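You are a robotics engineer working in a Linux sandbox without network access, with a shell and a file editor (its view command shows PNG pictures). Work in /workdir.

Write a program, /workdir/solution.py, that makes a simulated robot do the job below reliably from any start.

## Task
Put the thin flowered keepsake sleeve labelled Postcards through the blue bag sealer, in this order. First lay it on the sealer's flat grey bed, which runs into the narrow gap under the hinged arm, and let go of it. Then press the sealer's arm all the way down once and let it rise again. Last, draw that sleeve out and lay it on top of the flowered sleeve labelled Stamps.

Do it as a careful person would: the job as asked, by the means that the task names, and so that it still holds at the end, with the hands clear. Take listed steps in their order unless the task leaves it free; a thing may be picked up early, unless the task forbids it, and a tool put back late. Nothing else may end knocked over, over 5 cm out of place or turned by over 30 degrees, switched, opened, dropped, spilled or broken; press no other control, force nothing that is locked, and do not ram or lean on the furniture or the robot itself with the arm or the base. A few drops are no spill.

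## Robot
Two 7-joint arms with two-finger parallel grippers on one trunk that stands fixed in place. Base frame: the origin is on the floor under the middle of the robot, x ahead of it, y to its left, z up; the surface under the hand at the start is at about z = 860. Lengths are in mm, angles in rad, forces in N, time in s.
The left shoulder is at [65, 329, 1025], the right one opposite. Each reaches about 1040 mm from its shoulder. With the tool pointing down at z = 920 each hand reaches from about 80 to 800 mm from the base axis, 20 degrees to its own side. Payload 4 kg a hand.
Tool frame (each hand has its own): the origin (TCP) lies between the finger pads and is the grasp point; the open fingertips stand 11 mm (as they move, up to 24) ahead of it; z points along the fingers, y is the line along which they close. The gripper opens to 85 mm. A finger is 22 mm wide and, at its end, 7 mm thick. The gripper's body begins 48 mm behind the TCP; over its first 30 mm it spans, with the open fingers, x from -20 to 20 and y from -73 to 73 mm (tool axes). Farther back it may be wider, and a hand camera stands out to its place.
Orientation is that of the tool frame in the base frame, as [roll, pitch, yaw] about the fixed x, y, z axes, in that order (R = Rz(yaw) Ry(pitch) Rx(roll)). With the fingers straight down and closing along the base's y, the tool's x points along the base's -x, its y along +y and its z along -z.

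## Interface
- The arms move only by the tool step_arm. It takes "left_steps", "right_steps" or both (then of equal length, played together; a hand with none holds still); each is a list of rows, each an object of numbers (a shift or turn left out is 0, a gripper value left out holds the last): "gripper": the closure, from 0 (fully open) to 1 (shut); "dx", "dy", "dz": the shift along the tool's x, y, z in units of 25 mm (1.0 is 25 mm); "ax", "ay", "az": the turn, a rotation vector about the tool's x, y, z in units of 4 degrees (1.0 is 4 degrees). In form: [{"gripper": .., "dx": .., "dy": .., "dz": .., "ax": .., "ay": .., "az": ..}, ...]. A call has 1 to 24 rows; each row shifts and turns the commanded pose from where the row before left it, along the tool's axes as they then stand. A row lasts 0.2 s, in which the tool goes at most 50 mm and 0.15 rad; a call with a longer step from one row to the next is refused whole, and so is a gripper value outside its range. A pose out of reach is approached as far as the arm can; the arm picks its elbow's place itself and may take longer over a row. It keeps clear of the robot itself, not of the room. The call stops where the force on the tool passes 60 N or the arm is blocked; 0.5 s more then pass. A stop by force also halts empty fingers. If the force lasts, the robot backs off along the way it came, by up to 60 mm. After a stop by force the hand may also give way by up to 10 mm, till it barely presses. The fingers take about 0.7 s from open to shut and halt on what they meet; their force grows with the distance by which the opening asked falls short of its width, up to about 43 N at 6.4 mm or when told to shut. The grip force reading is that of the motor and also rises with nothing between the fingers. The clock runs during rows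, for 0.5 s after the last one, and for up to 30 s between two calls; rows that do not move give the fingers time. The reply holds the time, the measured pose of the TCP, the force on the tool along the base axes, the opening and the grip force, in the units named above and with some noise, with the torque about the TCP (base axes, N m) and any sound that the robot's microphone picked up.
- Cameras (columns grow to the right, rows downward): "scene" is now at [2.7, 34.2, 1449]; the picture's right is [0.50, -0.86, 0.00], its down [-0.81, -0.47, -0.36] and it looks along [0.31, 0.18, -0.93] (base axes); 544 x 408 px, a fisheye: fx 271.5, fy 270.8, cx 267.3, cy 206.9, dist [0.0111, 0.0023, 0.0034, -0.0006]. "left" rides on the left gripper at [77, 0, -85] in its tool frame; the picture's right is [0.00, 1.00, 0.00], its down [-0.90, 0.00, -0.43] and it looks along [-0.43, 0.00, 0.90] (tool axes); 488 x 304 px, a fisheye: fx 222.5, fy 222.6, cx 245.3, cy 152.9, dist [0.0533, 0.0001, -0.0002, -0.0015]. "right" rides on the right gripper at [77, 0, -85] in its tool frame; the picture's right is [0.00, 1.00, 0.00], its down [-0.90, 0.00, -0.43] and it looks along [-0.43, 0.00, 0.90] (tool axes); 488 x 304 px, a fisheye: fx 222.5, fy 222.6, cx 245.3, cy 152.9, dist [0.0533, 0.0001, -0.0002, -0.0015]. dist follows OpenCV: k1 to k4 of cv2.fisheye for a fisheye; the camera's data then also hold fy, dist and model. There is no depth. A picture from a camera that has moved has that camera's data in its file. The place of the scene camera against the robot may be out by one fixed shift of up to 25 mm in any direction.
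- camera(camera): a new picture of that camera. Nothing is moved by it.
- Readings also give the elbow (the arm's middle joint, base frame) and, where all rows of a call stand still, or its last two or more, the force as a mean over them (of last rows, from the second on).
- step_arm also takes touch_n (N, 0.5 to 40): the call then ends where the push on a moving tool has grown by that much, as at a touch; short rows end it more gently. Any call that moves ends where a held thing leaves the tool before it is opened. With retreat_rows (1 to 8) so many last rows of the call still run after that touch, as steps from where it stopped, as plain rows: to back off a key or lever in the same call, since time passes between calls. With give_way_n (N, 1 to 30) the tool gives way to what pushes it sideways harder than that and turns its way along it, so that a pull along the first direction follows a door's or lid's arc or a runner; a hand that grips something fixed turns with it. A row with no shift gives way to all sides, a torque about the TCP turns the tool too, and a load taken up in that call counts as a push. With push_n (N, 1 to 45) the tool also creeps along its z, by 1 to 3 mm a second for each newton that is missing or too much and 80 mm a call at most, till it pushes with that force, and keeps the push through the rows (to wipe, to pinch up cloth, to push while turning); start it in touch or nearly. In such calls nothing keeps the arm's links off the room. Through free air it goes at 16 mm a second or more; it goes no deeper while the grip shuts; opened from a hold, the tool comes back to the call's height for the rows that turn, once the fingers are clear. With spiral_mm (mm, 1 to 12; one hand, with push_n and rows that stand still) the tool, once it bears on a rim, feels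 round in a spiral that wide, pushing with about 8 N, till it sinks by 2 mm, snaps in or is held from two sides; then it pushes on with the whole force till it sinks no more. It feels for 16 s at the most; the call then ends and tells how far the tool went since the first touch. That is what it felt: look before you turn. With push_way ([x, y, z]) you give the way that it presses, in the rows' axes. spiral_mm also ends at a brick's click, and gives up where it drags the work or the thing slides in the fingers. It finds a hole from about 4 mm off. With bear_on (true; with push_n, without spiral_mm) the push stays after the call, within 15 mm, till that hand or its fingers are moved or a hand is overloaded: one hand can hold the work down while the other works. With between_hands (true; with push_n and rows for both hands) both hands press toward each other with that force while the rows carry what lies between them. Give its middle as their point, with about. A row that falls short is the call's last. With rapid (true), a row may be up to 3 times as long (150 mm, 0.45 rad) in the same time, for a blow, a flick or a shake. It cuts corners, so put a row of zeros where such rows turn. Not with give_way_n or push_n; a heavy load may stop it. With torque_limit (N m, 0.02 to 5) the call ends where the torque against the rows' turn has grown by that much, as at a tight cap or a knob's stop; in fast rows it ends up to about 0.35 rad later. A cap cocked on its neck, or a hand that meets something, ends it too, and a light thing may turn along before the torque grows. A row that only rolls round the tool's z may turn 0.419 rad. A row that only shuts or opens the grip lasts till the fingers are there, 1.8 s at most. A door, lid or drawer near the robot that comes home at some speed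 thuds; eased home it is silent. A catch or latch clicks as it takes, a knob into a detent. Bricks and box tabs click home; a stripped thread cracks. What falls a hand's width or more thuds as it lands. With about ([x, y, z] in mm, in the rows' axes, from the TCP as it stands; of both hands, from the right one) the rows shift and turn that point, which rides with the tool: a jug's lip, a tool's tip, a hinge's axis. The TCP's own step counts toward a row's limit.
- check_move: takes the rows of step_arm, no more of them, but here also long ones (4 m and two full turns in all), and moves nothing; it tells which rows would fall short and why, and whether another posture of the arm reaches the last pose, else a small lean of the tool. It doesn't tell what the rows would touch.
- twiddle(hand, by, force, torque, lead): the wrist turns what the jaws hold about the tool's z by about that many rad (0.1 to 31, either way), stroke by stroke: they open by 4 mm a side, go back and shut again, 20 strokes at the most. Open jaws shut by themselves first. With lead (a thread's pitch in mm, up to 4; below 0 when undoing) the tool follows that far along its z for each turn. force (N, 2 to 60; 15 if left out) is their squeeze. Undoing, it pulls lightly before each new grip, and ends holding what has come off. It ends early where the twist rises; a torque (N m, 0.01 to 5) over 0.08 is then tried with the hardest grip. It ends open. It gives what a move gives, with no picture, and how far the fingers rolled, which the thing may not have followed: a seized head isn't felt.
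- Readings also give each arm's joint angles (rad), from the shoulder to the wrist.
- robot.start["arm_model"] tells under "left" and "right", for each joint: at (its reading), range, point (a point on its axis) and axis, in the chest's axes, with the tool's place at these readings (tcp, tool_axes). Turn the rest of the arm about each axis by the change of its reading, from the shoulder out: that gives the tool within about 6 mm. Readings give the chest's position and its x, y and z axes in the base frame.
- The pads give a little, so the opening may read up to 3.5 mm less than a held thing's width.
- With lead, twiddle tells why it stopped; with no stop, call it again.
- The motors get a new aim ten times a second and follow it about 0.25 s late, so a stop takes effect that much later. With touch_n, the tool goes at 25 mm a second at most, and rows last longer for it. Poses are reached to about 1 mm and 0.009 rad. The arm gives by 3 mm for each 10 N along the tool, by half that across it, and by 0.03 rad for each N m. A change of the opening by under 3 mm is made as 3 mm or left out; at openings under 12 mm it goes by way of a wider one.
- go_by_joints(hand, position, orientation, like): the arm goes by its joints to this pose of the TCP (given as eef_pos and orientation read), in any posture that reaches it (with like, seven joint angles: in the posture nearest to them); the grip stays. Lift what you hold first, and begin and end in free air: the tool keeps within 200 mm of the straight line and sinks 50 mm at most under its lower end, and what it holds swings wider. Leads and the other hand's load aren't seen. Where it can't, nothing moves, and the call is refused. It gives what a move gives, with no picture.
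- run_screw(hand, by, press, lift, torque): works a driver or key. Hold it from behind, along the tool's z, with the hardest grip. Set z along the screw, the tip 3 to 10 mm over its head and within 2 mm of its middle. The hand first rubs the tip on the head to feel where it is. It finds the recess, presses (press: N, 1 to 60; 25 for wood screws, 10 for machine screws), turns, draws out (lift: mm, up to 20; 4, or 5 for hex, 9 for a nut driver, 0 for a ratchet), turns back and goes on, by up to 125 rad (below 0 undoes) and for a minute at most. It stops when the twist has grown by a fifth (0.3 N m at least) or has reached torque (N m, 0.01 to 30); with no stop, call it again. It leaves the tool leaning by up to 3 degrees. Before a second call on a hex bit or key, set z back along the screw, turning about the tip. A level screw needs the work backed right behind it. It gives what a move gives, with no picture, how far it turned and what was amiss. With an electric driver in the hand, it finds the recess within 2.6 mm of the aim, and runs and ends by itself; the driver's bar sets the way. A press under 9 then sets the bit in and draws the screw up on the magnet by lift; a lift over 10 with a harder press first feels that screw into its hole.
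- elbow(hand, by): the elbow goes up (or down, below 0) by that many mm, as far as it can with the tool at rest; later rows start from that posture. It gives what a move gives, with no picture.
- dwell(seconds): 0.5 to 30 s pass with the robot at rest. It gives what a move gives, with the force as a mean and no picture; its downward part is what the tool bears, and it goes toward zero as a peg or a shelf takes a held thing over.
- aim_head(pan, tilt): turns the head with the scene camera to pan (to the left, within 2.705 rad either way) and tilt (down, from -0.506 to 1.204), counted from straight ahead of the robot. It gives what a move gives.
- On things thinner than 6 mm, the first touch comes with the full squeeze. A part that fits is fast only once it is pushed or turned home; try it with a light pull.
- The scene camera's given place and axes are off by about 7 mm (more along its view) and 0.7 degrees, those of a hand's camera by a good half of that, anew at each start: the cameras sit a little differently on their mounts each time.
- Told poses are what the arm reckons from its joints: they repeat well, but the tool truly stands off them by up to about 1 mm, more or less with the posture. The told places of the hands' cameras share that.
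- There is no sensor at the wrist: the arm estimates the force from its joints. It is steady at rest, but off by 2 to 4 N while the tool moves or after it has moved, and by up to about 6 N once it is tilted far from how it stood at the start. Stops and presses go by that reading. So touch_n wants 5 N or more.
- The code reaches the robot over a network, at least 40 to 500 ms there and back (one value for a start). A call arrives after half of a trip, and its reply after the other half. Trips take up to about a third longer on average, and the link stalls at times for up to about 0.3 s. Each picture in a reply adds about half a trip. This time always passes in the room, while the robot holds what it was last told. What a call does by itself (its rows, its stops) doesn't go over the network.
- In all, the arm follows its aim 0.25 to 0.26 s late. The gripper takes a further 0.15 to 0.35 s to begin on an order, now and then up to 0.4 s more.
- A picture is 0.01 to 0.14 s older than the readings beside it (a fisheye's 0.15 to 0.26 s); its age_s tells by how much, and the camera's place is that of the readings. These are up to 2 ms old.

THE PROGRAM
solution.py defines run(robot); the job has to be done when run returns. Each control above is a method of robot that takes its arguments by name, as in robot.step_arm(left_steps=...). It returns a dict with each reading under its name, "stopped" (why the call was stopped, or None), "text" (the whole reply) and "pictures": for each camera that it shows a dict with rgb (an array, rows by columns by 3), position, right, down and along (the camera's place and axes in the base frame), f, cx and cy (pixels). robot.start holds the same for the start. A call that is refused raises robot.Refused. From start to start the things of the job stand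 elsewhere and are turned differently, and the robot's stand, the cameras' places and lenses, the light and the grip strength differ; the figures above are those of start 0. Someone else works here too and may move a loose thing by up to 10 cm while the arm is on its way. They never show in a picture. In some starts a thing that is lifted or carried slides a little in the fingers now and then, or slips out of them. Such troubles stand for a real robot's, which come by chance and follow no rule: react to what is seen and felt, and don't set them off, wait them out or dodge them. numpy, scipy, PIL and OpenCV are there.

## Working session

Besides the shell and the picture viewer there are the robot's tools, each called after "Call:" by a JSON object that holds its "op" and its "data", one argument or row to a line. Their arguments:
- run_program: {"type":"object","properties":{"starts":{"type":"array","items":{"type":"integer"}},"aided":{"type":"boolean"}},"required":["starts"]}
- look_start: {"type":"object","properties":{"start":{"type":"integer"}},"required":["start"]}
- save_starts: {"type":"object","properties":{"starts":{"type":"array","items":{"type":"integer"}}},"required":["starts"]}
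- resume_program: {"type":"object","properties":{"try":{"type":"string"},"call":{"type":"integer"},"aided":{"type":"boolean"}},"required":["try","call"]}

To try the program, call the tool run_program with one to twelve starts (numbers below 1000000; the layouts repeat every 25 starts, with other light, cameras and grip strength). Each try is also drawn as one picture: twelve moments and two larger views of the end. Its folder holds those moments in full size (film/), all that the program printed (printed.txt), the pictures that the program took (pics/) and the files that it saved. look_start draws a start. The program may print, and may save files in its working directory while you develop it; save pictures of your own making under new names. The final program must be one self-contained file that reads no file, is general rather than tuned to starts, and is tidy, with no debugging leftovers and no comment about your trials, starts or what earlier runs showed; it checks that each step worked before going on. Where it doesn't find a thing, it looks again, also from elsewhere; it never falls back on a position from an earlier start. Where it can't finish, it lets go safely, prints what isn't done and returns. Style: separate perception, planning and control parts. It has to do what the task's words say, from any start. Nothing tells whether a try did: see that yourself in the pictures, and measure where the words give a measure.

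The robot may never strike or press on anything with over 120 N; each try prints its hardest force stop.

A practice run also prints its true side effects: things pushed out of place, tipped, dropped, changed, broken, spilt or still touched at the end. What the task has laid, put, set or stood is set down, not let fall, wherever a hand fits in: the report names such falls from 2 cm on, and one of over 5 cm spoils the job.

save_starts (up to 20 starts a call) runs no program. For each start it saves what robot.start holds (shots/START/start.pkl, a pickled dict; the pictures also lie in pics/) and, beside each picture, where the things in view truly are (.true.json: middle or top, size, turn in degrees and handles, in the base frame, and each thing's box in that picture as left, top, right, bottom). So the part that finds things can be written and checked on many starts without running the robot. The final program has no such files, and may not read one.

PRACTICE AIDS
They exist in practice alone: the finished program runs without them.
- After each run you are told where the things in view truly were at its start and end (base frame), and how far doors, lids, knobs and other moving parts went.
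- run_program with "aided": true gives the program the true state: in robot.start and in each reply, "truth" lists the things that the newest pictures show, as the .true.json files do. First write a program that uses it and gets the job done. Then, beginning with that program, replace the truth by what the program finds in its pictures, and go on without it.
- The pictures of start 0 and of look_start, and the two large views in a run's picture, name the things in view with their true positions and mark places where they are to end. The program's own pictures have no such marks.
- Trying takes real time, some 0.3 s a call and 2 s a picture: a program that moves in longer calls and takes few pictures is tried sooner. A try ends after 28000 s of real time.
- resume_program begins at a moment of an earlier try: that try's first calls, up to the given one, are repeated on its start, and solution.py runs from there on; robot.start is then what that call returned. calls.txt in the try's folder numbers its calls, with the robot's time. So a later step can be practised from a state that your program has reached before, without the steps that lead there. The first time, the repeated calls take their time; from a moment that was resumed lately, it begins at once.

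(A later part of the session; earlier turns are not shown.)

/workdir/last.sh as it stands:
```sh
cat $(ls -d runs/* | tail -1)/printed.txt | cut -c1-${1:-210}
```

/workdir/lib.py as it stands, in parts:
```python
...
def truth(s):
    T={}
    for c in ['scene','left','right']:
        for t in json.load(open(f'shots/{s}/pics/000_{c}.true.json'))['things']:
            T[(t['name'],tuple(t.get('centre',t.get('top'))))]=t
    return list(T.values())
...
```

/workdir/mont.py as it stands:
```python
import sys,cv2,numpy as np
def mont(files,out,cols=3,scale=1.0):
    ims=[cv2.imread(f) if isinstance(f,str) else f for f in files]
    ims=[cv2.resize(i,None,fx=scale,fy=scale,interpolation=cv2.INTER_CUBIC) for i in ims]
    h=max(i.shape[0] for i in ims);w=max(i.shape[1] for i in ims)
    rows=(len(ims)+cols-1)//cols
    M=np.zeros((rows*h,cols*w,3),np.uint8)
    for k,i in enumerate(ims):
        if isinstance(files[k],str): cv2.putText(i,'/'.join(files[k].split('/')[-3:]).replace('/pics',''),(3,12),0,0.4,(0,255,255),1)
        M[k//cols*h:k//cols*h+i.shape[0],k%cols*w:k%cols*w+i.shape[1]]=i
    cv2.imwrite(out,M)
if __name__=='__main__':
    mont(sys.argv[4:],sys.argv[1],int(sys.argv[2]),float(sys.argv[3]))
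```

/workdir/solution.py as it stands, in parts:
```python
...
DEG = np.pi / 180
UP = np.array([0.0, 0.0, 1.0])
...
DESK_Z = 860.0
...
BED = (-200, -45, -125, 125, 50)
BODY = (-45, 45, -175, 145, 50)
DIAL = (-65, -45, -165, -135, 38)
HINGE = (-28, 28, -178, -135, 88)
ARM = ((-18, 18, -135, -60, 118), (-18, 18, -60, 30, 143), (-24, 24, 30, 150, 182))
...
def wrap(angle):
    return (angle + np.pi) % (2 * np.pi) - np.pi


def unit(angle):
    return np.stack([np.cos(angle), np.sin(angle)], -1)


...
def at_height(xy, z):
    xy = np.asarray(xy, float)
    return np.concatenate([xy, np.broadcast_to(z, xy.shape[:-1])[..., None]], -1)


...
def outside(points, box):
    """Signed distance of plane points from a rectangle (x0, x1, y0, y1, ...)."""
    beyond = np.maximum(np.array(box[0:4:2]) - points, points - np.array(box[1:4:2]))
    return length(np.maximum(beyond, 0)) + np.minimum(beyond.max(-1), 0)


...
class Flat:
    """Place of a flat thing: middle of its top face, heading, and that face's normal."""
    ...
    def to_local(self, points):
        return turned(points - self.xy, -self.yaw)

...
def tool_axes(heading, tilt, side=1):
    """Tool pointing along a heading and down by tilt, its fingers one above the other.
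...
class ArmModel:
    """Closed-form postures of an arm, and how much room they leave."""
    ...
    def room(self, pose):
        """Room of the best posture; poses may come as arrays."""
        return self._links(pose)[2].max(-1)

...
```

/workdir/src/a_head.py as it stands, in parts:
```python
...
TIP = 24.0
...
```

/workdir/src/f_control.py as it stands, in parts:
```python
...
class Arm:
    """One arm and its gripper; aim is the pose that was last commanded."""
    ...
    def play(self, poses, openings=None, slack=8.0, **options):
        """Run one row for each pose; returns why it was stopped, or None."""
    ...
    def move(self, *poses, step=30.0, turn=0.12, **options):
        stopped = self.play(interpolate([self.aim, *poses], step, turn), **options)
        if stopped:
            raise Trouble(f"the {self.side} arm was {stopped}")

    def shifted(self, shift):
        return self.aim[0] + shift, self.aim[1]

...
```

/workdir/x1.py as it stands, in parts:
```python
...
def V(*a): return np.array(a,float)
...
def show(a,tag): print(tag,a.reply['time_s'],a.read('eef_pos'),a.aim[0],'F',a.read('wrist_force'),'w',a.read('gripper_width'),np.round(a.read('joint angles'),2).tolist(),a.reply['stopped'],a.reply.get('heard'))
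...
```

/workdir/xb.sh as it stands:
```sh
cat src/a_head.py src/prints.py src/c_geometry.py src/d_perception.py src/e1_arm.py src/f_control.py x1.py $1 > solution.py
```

```bash
cd /workdir; sh last.sh 170 | sed -n 8,32p
```

```text
handle 135.9 [ 509.9  236.5 1052.2] [ 509.9  236.5 1052.2] F [0.7 0.  1.4] w 0.0 [0.23, 0.36, 0.05, 1.4, -0.02, 1.38, 2.61] stopped in row 9 (left hand): the force on the
down 139.1 [509.7 250.5 995.1] [510. 249. 985.] F [-5.5  2.2 20.1] w 0.0 [0.2, 0.39, 0.04, 1.54, -0.01, 1.21, 2.63] None None
p 140.1 [509.7 250.8 992.6] [510. 249. 982.] F [-6.1  3.  20.8] w 0.0 [0.2, 0.39, 0.04, 1.54, -0.01, 1.2, 2.63] None None
p 141.1 [509.7 251.3 989.6] [510. 249. 979.] F [-6.5  2.3 21.2] w 0.0 [0.2, 0.39, 0.04, 1.55, -0.01, 1.19, 2.63] None None
p 142.1 [509.8 251.4 986.6] [510. 249. 976.] F [-6.3  3.5 21.6] w 0.0 [0.2, 0.4, 0.04, 1.55, -0.01, 1.19, 2.63] None None
p 143.1 [509.9 251.5 984.9] [510. 249. 973.] F [-6.2  3.4 23.5] w 0.0 [0.2, 0.4, 0.04, 1.56, -0.01, 1.18, 2.63] None None
p 144.2 [509.9 251.5 984.9] [510. 249. 970.] F [-7.3  3.4 28.1] w 0.0 [0.2, 0.4, 0.04, 1.56, -0.01, 1.18, 2.63] None None
p 145.2 [509.8 251.5 984.8] [510. 249. 967.] F [-8.5  3.7 33.3] w 0.0 [0.2, 0.4, 0.04, 1.56, -0.01, 1.18, 2.63] None None
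p 146.2 [509.8 251.5 984.8] [510. 249. 964.] F [-9.7  3.9 38.5] w 0.0 [0.2, 0.4, 0.04, 1.56, -0.01, 1.18, 2.63] None None
p 147.2 [509.8 251.5 984.7] [510. 249. 961.] F [-11.1   4.2  43.7] w 0.0 [0.2, 0.4, 0.04, 1.56, -0.01, 1.18, 2.63] None None
TRUTH  [([438.0, 184.0, 911.0], -13.0, 0), ([487.0, -171.0, 861.0], 101.0, 0)] [([433.0, 130.0, 903.0], -90.0)] [14.7]
up 151.8 [ 510.4  237.5 1119.9] [ 510.  237. 1120.] F [ 1.3 -1.4 -0.5] w 0.0 [0.23, 0.35, 0.05, 1.19, -0.02, 1.6, 2.61] None None
TRUTH  [([438.0, 184.0, 911.0], -13.0, 0), ([487.0, -171.0, 861.0], 101.0, 0)] [([433.0, 130.0, 902.0], -90.0)] [-0.0]
True
touch 159.1 [388.2 184.7 936.8] [388.2 184.7 936.8] F [0.3 0.3 0.2] w 0.0 [0.33, 0.26, -0.1, 1.95, 0.03, 0.94, 2.7] stopped in row 7 (left hand): the force on the tool ch
pressed 160.2 [388.3 184.7 936.8] [388.2 184.7 934.3] F [-0.4  0.5  3.8] w 0.0 [0.33, 0.26, -0.1, 1.95, 0.03, 0.94, 2.7] None None
slid 162.5 [321.8 145.7 936.7] [320.2 145.7 934.3] F [1.4 0.8 6.4] w 0.0 [0.46, 0.18, -0.17, 2.06, 0.03, 0.9, 2.5] None None
TRUTH  [([371.0, 145.0, 911.0], -13.0, 0), ([487.0, -171.0, 861.0], 101.0, 0)] [([433.0, 130.0, 902.0], -90.0)] [-0.0]
True
touch 169.7 [370.8 120.2 936.7] [370.8 120.2 936.7] F [ 0.3 -0.1  0.9] w 0.0 [0.48, 0.29, -0.14, 1.9, 0.04, 0.95, 2.51] stopped in row 8 (left hand): the force on the too
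pressed 170.7 [371.  120.2 936.7] [370.8 120.2 934.2] F [-0.1  0.5  4.4] w 0.0 [0.48, 0.29, -0.14, 1.9, 0.04, 0.95, 2.51] None None
slid 173.7 [371.1 222.8 936.8] [369.8 223.2 934.2] F [ 1.8 -2.8  7.3] w 0.0 [0.24, 0.19, -0.09, 2.04, 0.01, 0.91, 2.8] None None
TRUTH  [([371.0, 247.0, 911.0], -13.0, 0), ([487.0, -171.0, 861.0], 101.0, 0)] [([433.0, 130.0, 902.0], -90.0)] [-0.0]
like [-0.49, 0.3, 0.0, 1.56, -0.52, 1.76, 0.74]
swing 186.5 [ 391.4  334.6 1099.9] [ 391.2  334.7 1100. ] F [2.  1.2 1.7] w 56.5 [-0.47, 0.3, 0.02, 1.56, -0.52, 1.76, 0.75] None None
```

```bash
cd /workdir; ls runs/016_start6/film; python mont.py v/a.png 2 1.3 $(ls runs/016_start6/film/*.png | tail -4); tail -12 runs/016_start6/calls.txt
```

```text
00_112s.png
01_119s.png
02_120s.png
03_130s.png
04_147s.png
05_152s.png
06_160s.png
07_174s.png
08_186s.png
09_198s.png
10_199s.png
11_208s.png
100 179.5 s step_arm
101 186.5 s go_by_joints
102 189.7 s step_arm
103 192.0 s step_arm
104 195.8 s step_arm
105 196.1 s camera
106 197.9 s step_arm
107 198.2 s camera
108 198.6 s camera
109 204.3 s step_arm
110 207.7 s step_arm
111 208.0 s camera
```

View /workdir/v/a.png

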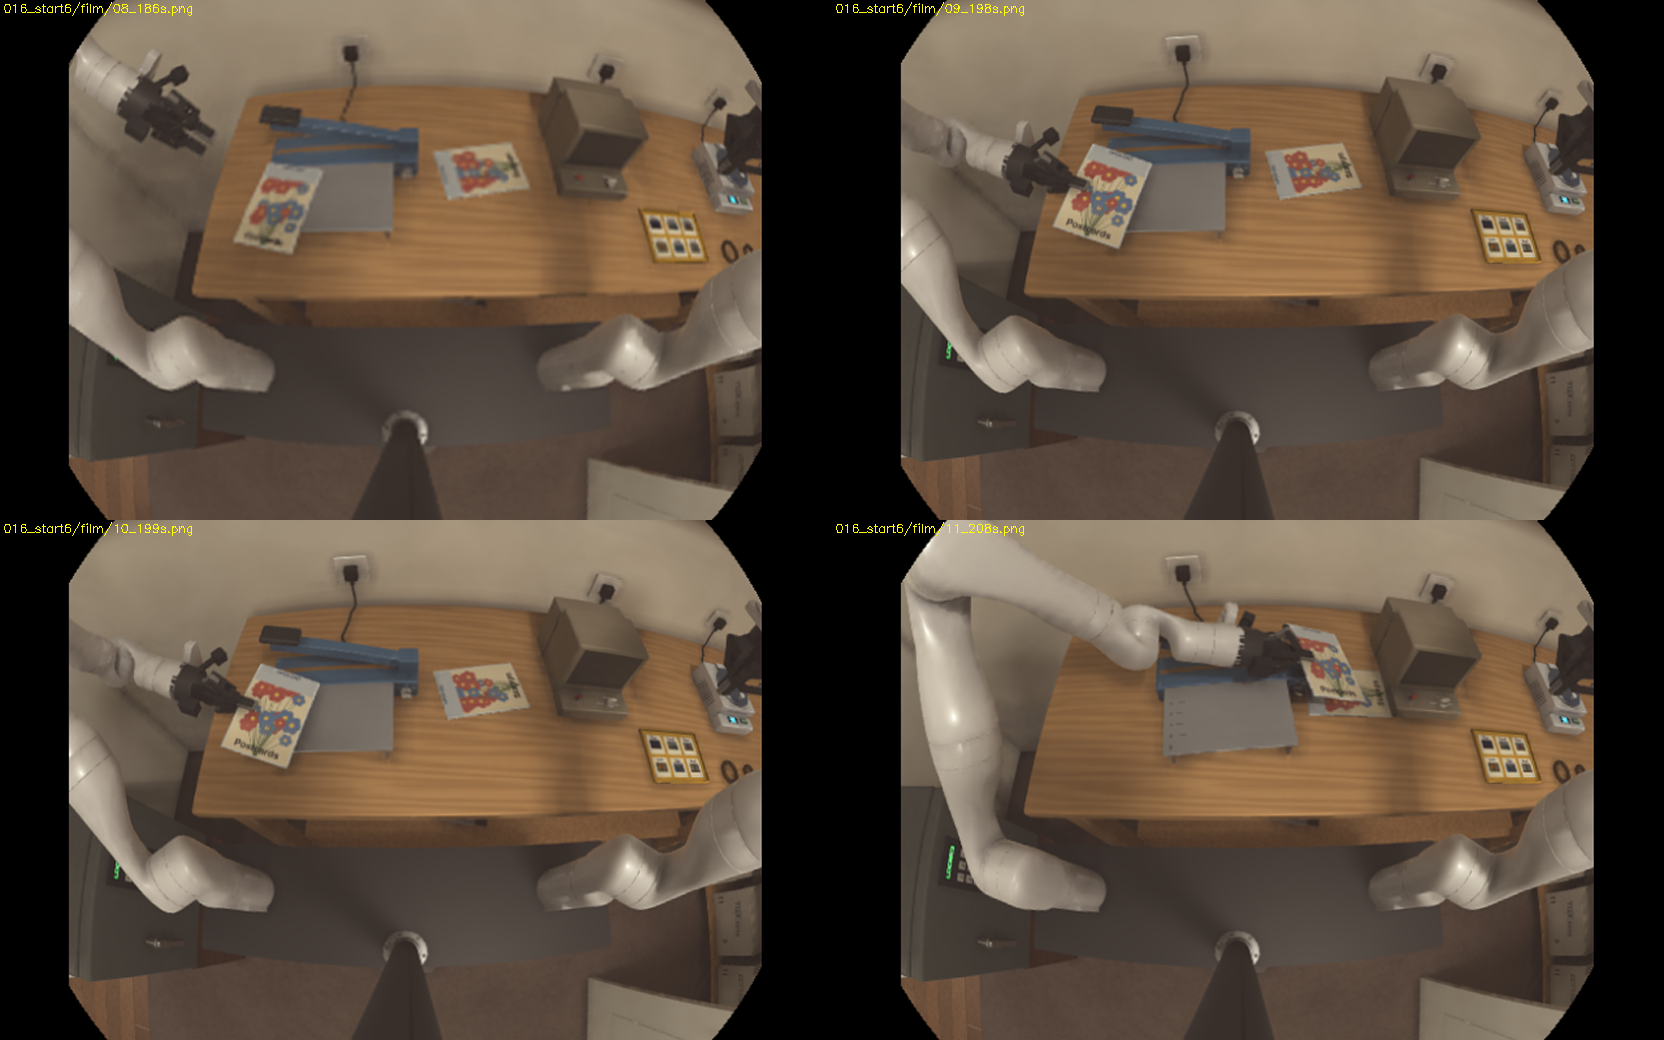

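```bash
cd /workdir; cat > t_lay.py <<'EOF'
import warnings;warnings.simplefilter('ignore')
from solution import *
import lib
def spheres(w):
    half=[(0,17+w/2,-20,13),(0,43+.15*w,-62,19),(55,30,-150,22)]
    return np.array(half+[(x,-y,z,r) for x,y,z,r in half]+[(0,0,-100,40),(0,0,-140,42),(0,0,-180,45),(0,0,-230,48),(0,0,-310,60),(77,0,-85,25),(50,0,-100,20)],float)
def clear(sealer,c,r,boxes):
    l=sealer.to_local(c[...,:2]);h=c[...,2]-DESK_Z
    return min((np.hypot(np.maximum(outside(l,b),0),np.maximum(h-b[4],0))-r).min() for b in boxes)
m=ArmModel('left')
SB=(BED,BODY,DIAL,HINGE)+ARM
UN=((45,400,-1000,1000,200),(-60,400,-1000,-455,200))
for s in range(25):
    T=lib.truth(s);S=sorted([t for t in T if t['name']=='keepsake sleeve'],key=lambda t:-t['centre'][1])
    sealer=Flat(np.array([t for t in T if t['name']=='bag sealer bed'][0]['top'][:2])+[70,0],0.)
    c=np.array(S[1]['centre'][:2]);yaw=(S[1]['yaw']+90)*DEG
    out=[]
    for half,th in((65,22),(95,17)):
      for sd in(1,-1):
        ok=[]
        for h in range(-180,60,5):
            u=at_height(unit(h*DEG),0);R=tool_axes(h*DEG,th*DEG,sd)
            p=at_height(c,866)+half*u-(2*half-13)*R[:,2]
            R2=tool_axes(h*DEG,50*DEG,sd);p2=at_height(c,895)-(half+10)*u
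            cl=min(clear(sealer,spheres(w)[:,:3]@RR.T+pp,spheres(w)[:,3],SB+UN) for pp,RR,w in((p,R,10),(p2,R2,50)))
            rm=min(m.room((p,R)),m.room((p2,R2)),m.room((p+70*UP,R)))
            if cl>10 and rm>20: ok.append(h)
        e=np.flatnonzero(np.diff([-999]+ok+[999])>5)
        want=yaw+(np.pi/2 if half==65 else 0)
        mis=min([abs(wrap(2*(h*DEG-want))/2/DEG) for h in ok] or [99])
        out.append(f"{half}{sd:+d} "+''.join(f'[{ok[i]},{ok[j-1]}]' for i,j in zip(e,e[1:]))+f' m{mis:.0f}')
    print(s,sealer.to_local(c).round(),' | '.join(out))
EOF
python t_lay.py
```

```text
0 [-180. -377.] 65+1 [-105,-75][-50,30] m4 | 65-1 [-105,-75][-50,30] m4 | 95+1 [-100,-90][-40,-35][-15,20] m1 | 95-1 [-95,-85][-40,-35][-15,20] m1
1 [-154. -294.] 65+1 [-50,-35][-20,25] m32 | 65-1 [-50,-35][-20,25] m32 | 95+1 [-40,-40][-15,15] m2 | 95-1 [-45,-40][-15,15] m2
2 [ -67. -371.] 65+1 [-75,25] m4 | 65-1 [-85,25] m1 | 95+1 [-60,20] m1 | 95-1 [-85,20] m1
3 [-126. -367.] 65+1 [-90,15] m14 | 65-1 [-95,15] m9 | 95+1 [-55,15] m1 | 95-1 [-80,15] m1
4 [-231. -499.] 65+1 [-125,0] m15 | 65-1 [-125,0] m15 | 95+1 [-110,0] m0 | 95-1 [-110,0] m0
5 [  28. -330.] 65+1 [-25,30] m2 | 65-1 [-50,5] m18 | 95+1 [-30,25] m37 | 95-1 [-50,15] m17
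6 [ -23. -316.] 65+1 [-40,30] m1 | 65-1 [-60,25] m1 | 95+1 [-30,30] m49 | 95-1 [-55,30] m24
7 [-226. -389.] 65+1 [-115,20] m0 | 65-1 [-115,20] m0 | 95+1 [-110,-85][-55,-50][-20,5] m20 | 95-1 [-110,-85][-55,-50][-20,5] m20
8 [ -86. -345.] 65+1 [-70,30] m15 | 65-1 [-90,30] m0 | 95+1 [-40,25] m0 | 95-1 [-45,25] m0
9 [-204. -353.] 65+1 [-110,-95][-5,20] m31 | 65-1 [-110,-95][-5,20] m31 | 95+1 [-105,-105][-10,20] m6 | 95-1 [-10,20] m6
10 [-223. -517.] 65+1 [-115,-5] m2 | 65-1 [-125,-5] m2 | 95+1 [-115,-5] m2 | 95-1 [-115,-5] m2
11 [-218. -403.] 65+1 [-115,20] m1 | 65-1 [-115,20] m1 | 95+1 [-110,-75][-60,-45][-25,10] m16 | 95-1 [-110,-75][-60,-45][-25,10] m16
12 [-151. -320.] 65+1 [-35,45] m23 | 65-1 [-85,-80][-35,45] m23 | 95+1 [-30,-30][-5,35] m8 | 95-1 [-30,-30][-5,35] m8
13 [ -46. -306.] 65+1 [-35,45] m1 | 65-1 [-70,35] m1 | 95+1 [-30,40] m36 | 95-1 [-30,40] m36
14 [ -61. -348.] 65+1 [-45,40] m29 | 65-1 [-80,-65][-45,40] m29 | 95+1 [-35,35] m1 | 95-1 [-35,35] m1
15 [ -25. -288.] 65+1 [-30,35] m43 | 65-1 [-55,35] m43 | 95+1 [-20,35] m2 | 95-1 [-40,35] m2
16 [-215. -343.] 65+1 [-110,-80][-50,-40][-20,25] m1 | 65-1 [-110,-80][-50,-40][-20,25] m1 | 95+1 [-45,-45][-10,15] m19 | 95-1 [-45,-45][-10,15] m19
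17 [-180. -415.] 65+1 [-105,15] m0 | 65-1 [-105,15] m0 | 95+1 [-100,-50][-25,5] m0 | 95-1 [-100,-50][-25,5] m0
18 [-202. -320.] 65+1 [-110,-105][0,25] m39 | 65-1 [-100,-100][0,25] m39 | 95+1 [-5,25] m26 | 95-1 [-5,25] m26
19 [ -80. -340.] 65+1 [-65,30] m2 | 65-1 [-85,30] m2 | 95+1 [-40,25] m22 | 95-1 [-70,25] m22
20 [-109. -342.] 65+1 [-80,30] m14 | 65-1 [-90,30] m4 | 95+1 [-45,25] m1 | 95-1 [-70,-65][-45,25] m1
21 [ -44. -340.] 65+1 [-50,30] m1 | 65-1 [-75,30] m1 | 95+1 [-40,25] m56 | 95-1 [-65,-60][-50,25] m31
22 [-196. -396.] 65+1 [-110,-45][-30,15] m1 | 65-1 [-110,-45][-30,15] m1 | 95+1 [-105,-85][-55,-50][-20,5] m6 | 95-1 [-105,-85][-55,-50][-20,5] m6
23 [-212. -322.] 65+1 [-110,-100][-45,-45][-10,20] m1 | 65-1 [-100,-95][-45,-45][-10,20] m1 | 95+1 [-10,20] m64 | 95-1 [-10,20] m64
24 [ -31. -322.] 65+1 [-45,40] m2 | 65-1 [-65,30] m2 | 95+1 [-30,35] m32 | 95-1 [-35,35] m27
```

```bash
cd /workdir; cat > x6.py <<'EOF'
def lay_path(middle,z,heading,depth,inset,th1,side=1,n=18):
    u=at_height(unit(heading),0);far=at_height(middle,z)+depth/2*u
    P=[];W=[]
    for t in np.linspace(0,1,n+1):
        th=th1+t*30*DEG;phi=th1+t*(np.arcsin(8/depth)-th1);w=3+42*t**.7;d=(1-t)*(TIP+inset)
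        R=tool_axes(heading,th,side);up=np.sin(th)*u+np.cos(th)*UP
        near=far+depth*(np.sin(phi)*UP-np.cos(phi)*u)
        P.append((near+(d-TIP+13*(w/85)**2)*R[:,2]+w/2*up,R));W.append(w)
    return P,W
def run(robot):
    L,R=Arm(robot,'left'),Arm(robot,'right')
    S=Flat(V(487,-171),0.)
    h=-55*DEG
    P,W=lay_path(S.xy,863,h,130,13,30*DEG)
    L.move(L.shifted(V(-40,0,130)),(V(340,-60,1100),tool_axes(-70*DEG,30*DEG)),(at_height(P[0][0][:2],1100),P[0][1]),step=25)
    L.move((P[0][0]+3*UP,P[0][1]),step=15);show(L,'start');truth(robot)
    for k in (1,7,13):
        L.play(P[k:k+6],W[k:k+6]);show(L,'lay');truth(robot)
    L.move(L.shifted(-20*at_height(unit(h),0)),step=5);show(L,'back');truth(robot)
    L.move(L.shifted(150*UP));truth(robot)
EOF
sh xb.sh x6.py
```

```text
(no output)
```

Call:
{"op": "resume_program", "data": {
  "try": "016_start6",
  "call": 106,
  "aided": true
}}

```text
start 6: the program ran to its end; ended at 221 s after 14 calls; force stops 0; side effects: none; picture: runs/017_start6/film.png
truly, at the start (base frame, mm): keepsake sleeve middle [240.0, 117.0, 861.0], turned -180.0 degrees; bag sealer bed top [440.0, 145.0, 910.0], turned 90.0 degrees; bag sealer arm middle [510.0, 151.0, 976.0], turned to -0.0 degrees (shut 0.0, open 16.0); keepsake sleeve middle [487.0, -171.0, 861.0], turned 11.0 degrees; bag sealer timer dial middle [456.0, -5.0, 884.0], turned to 0.0 degrees (shut 0.0, open 120.0); bag sealer middle [432.0, 130.0, 902.0], turned -90.0 degrees; slide viewer power switch middle [445.0, -380.0, 909.0], turned to -0.0 degrees (shut 0.0, open 40.0); slide viewer middle [540.0, -430.0, 945.0], turned -90.0 degrees; slide viewer focus dial middle [442.0, -465.0, 903.0], turned to 0.0 degrees (shut 0.0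, open 180.0)
truly, at the end (base frame, mm): keepsake sleeve middle [493.0, -179.0, 864.0], turned -55.0 degrees; bag sealer bed top [440.0, 145.0, 910.0], turned 90.0 degrees; bag sealer arm middle [510.0, 151.0, 976.0], turned to -0.0 degrees (shut 0.0, open 16.0); keepsake sleeve middle [487.0, -171.0, 861.0], turned 11.0 degrees; bag sealer timer dial middle [456.0, -5.0, 884.0], turned to 0.0 degrees (shut 0.0, open 120.0); slide viewer focus dial middle [442.0, -465.0, 903.0], turned to 0.0 degrees (shut 0.0, open 180.0); photo slide middle [360.0, -600.0, 865.0], turned -90.0 degrees; photo slide middle [300.0, -600.0, 865.0], turned -90.0 degrees; bag sealer middle [433.0, 130.0, 902.0], turned -90.0 degrees; photo slide middle [360.0, -660.0, 865.0], turned -90.0 degrees; photo slide middle [300.0, -660.0, 865.0], turned -90.0 degrees; slide tray middle [330.0, -660.0, 866.0], turned 90.0 degrees; slide viewer power switch middle [445.0, -380.0, 909.0], turned to -0.0 degrees (shut 0.0, open 40.0); photo slide middle [360.0, -720.0, 865.0], turned -90.0 degrees; photo slide middle [300.0, -720.0, 865.0], turned -90.0 degrees; slide viewer middle [540.0, -430.0, 945.0], turned -90.0 degrees
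truly, parts that move: bag sealer arm turns from 0 (shut) to 16 (open) degrees: -0 at the start, -0 to 14.7 on the way, -0 at the end; bag sealer timer dial turns from 0 (shut) to 120 (open) degrees: 0 at the start, 0 to 0 on the way, 0 at the end; slide viewer power switch turns from 0 (shut) to 40 (open) degrees: -0 at the start, -0 to -0 on the way, -0 at the end; slide viewer focus dial turns from 0 (shut) to 180 (open) degrees: 0 at the start, 0 to 0 on the way, 0 at the end
start 208.6 [ 466.4 -141.7  926. ] [ 466.6 -141.9  925.8] F [ 3.9  1.4 -0.5] w 2.8 [0.91, 0.6, 0.18, 2.15, -2.79, 0.69, 1.31] None None
TRUTH  [([495.0, -181.0, 898.0], 35.0, 30), ([487.0, -171.0, 861.0], 101.0, 0)] [([433.0, 130.0, 902.0], -90.0)] [-0.0]
lay 211.2 [ 459.3 -131.8  918. ] [ 459.6 -131.8  917.6] F [ 4.9 -0.2  0.6] w 22.8 [0.86, 0.53, 0.1, 2.07, -2.65, 0.37, 1.19] None None
TRUTH  [([490.0, -176.0, 887.0], 34.0, 21), ([487.0, -171.0, 861.0], 101.0, 0)] [([433.0, 130.0, 902.0], -90.0)] [-0.0]
lay 213.6 [ 456.3 -125.7  910.4] [ 455.5 -126.1  909.2] F [3.9 1.3 0.5] w 34.8 [0.66, 0.53, -0.2, 1.94, -2.48, 0.01, 1.07] None None
TRUTH  [([493.0, -180.0, 866.0], 35.0, 2), ([487.0, -171.0, 861.0], 101.0, 0)] [([433.0, 130.0, 902.0], -90.0)] [-0.0]
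lay 216.1 [ 454.5 -126.4  900.9] [ 455.2 -125.6  899.9] F [ 1.8 -0.1 -0.4] w 43.5 [0.5, 0.61, -0.49, 1.76, -2.52, -0.36, 1.16] None None
TRUTH  [([493.0, -179.0, 864.0], 35.0, 0), ([487.0, -171.0, 861.0], 101.0, 0)] [([433.0, 130.0, 902.0], -90.0)] [-0.0]
back 218.3 [ 443.2 -108.7  900.2] [ 443.7 -109.2  899.9] F [ 1.2  1.6 -0.1] w 43.5 [0.49, 0.57, -0.46, 1.83, -2.56, -0.32, 1.19] None None
TRUTH  [([493.0, -179.0, 864.0], 35.0, 0), ([487.0, -171.0, 861.0], 101.0, 0)] [([433.0, 130.0, 902.0], -90.0)] [-0.0]
TRUTH  [([493.0, -179.0, 864.0], 35.0, 0), ([487.0, -171.0, 861.0], 101.0, 0)] [([433.0, 130.0, 902.0], -90.0)] [-0.0]
```

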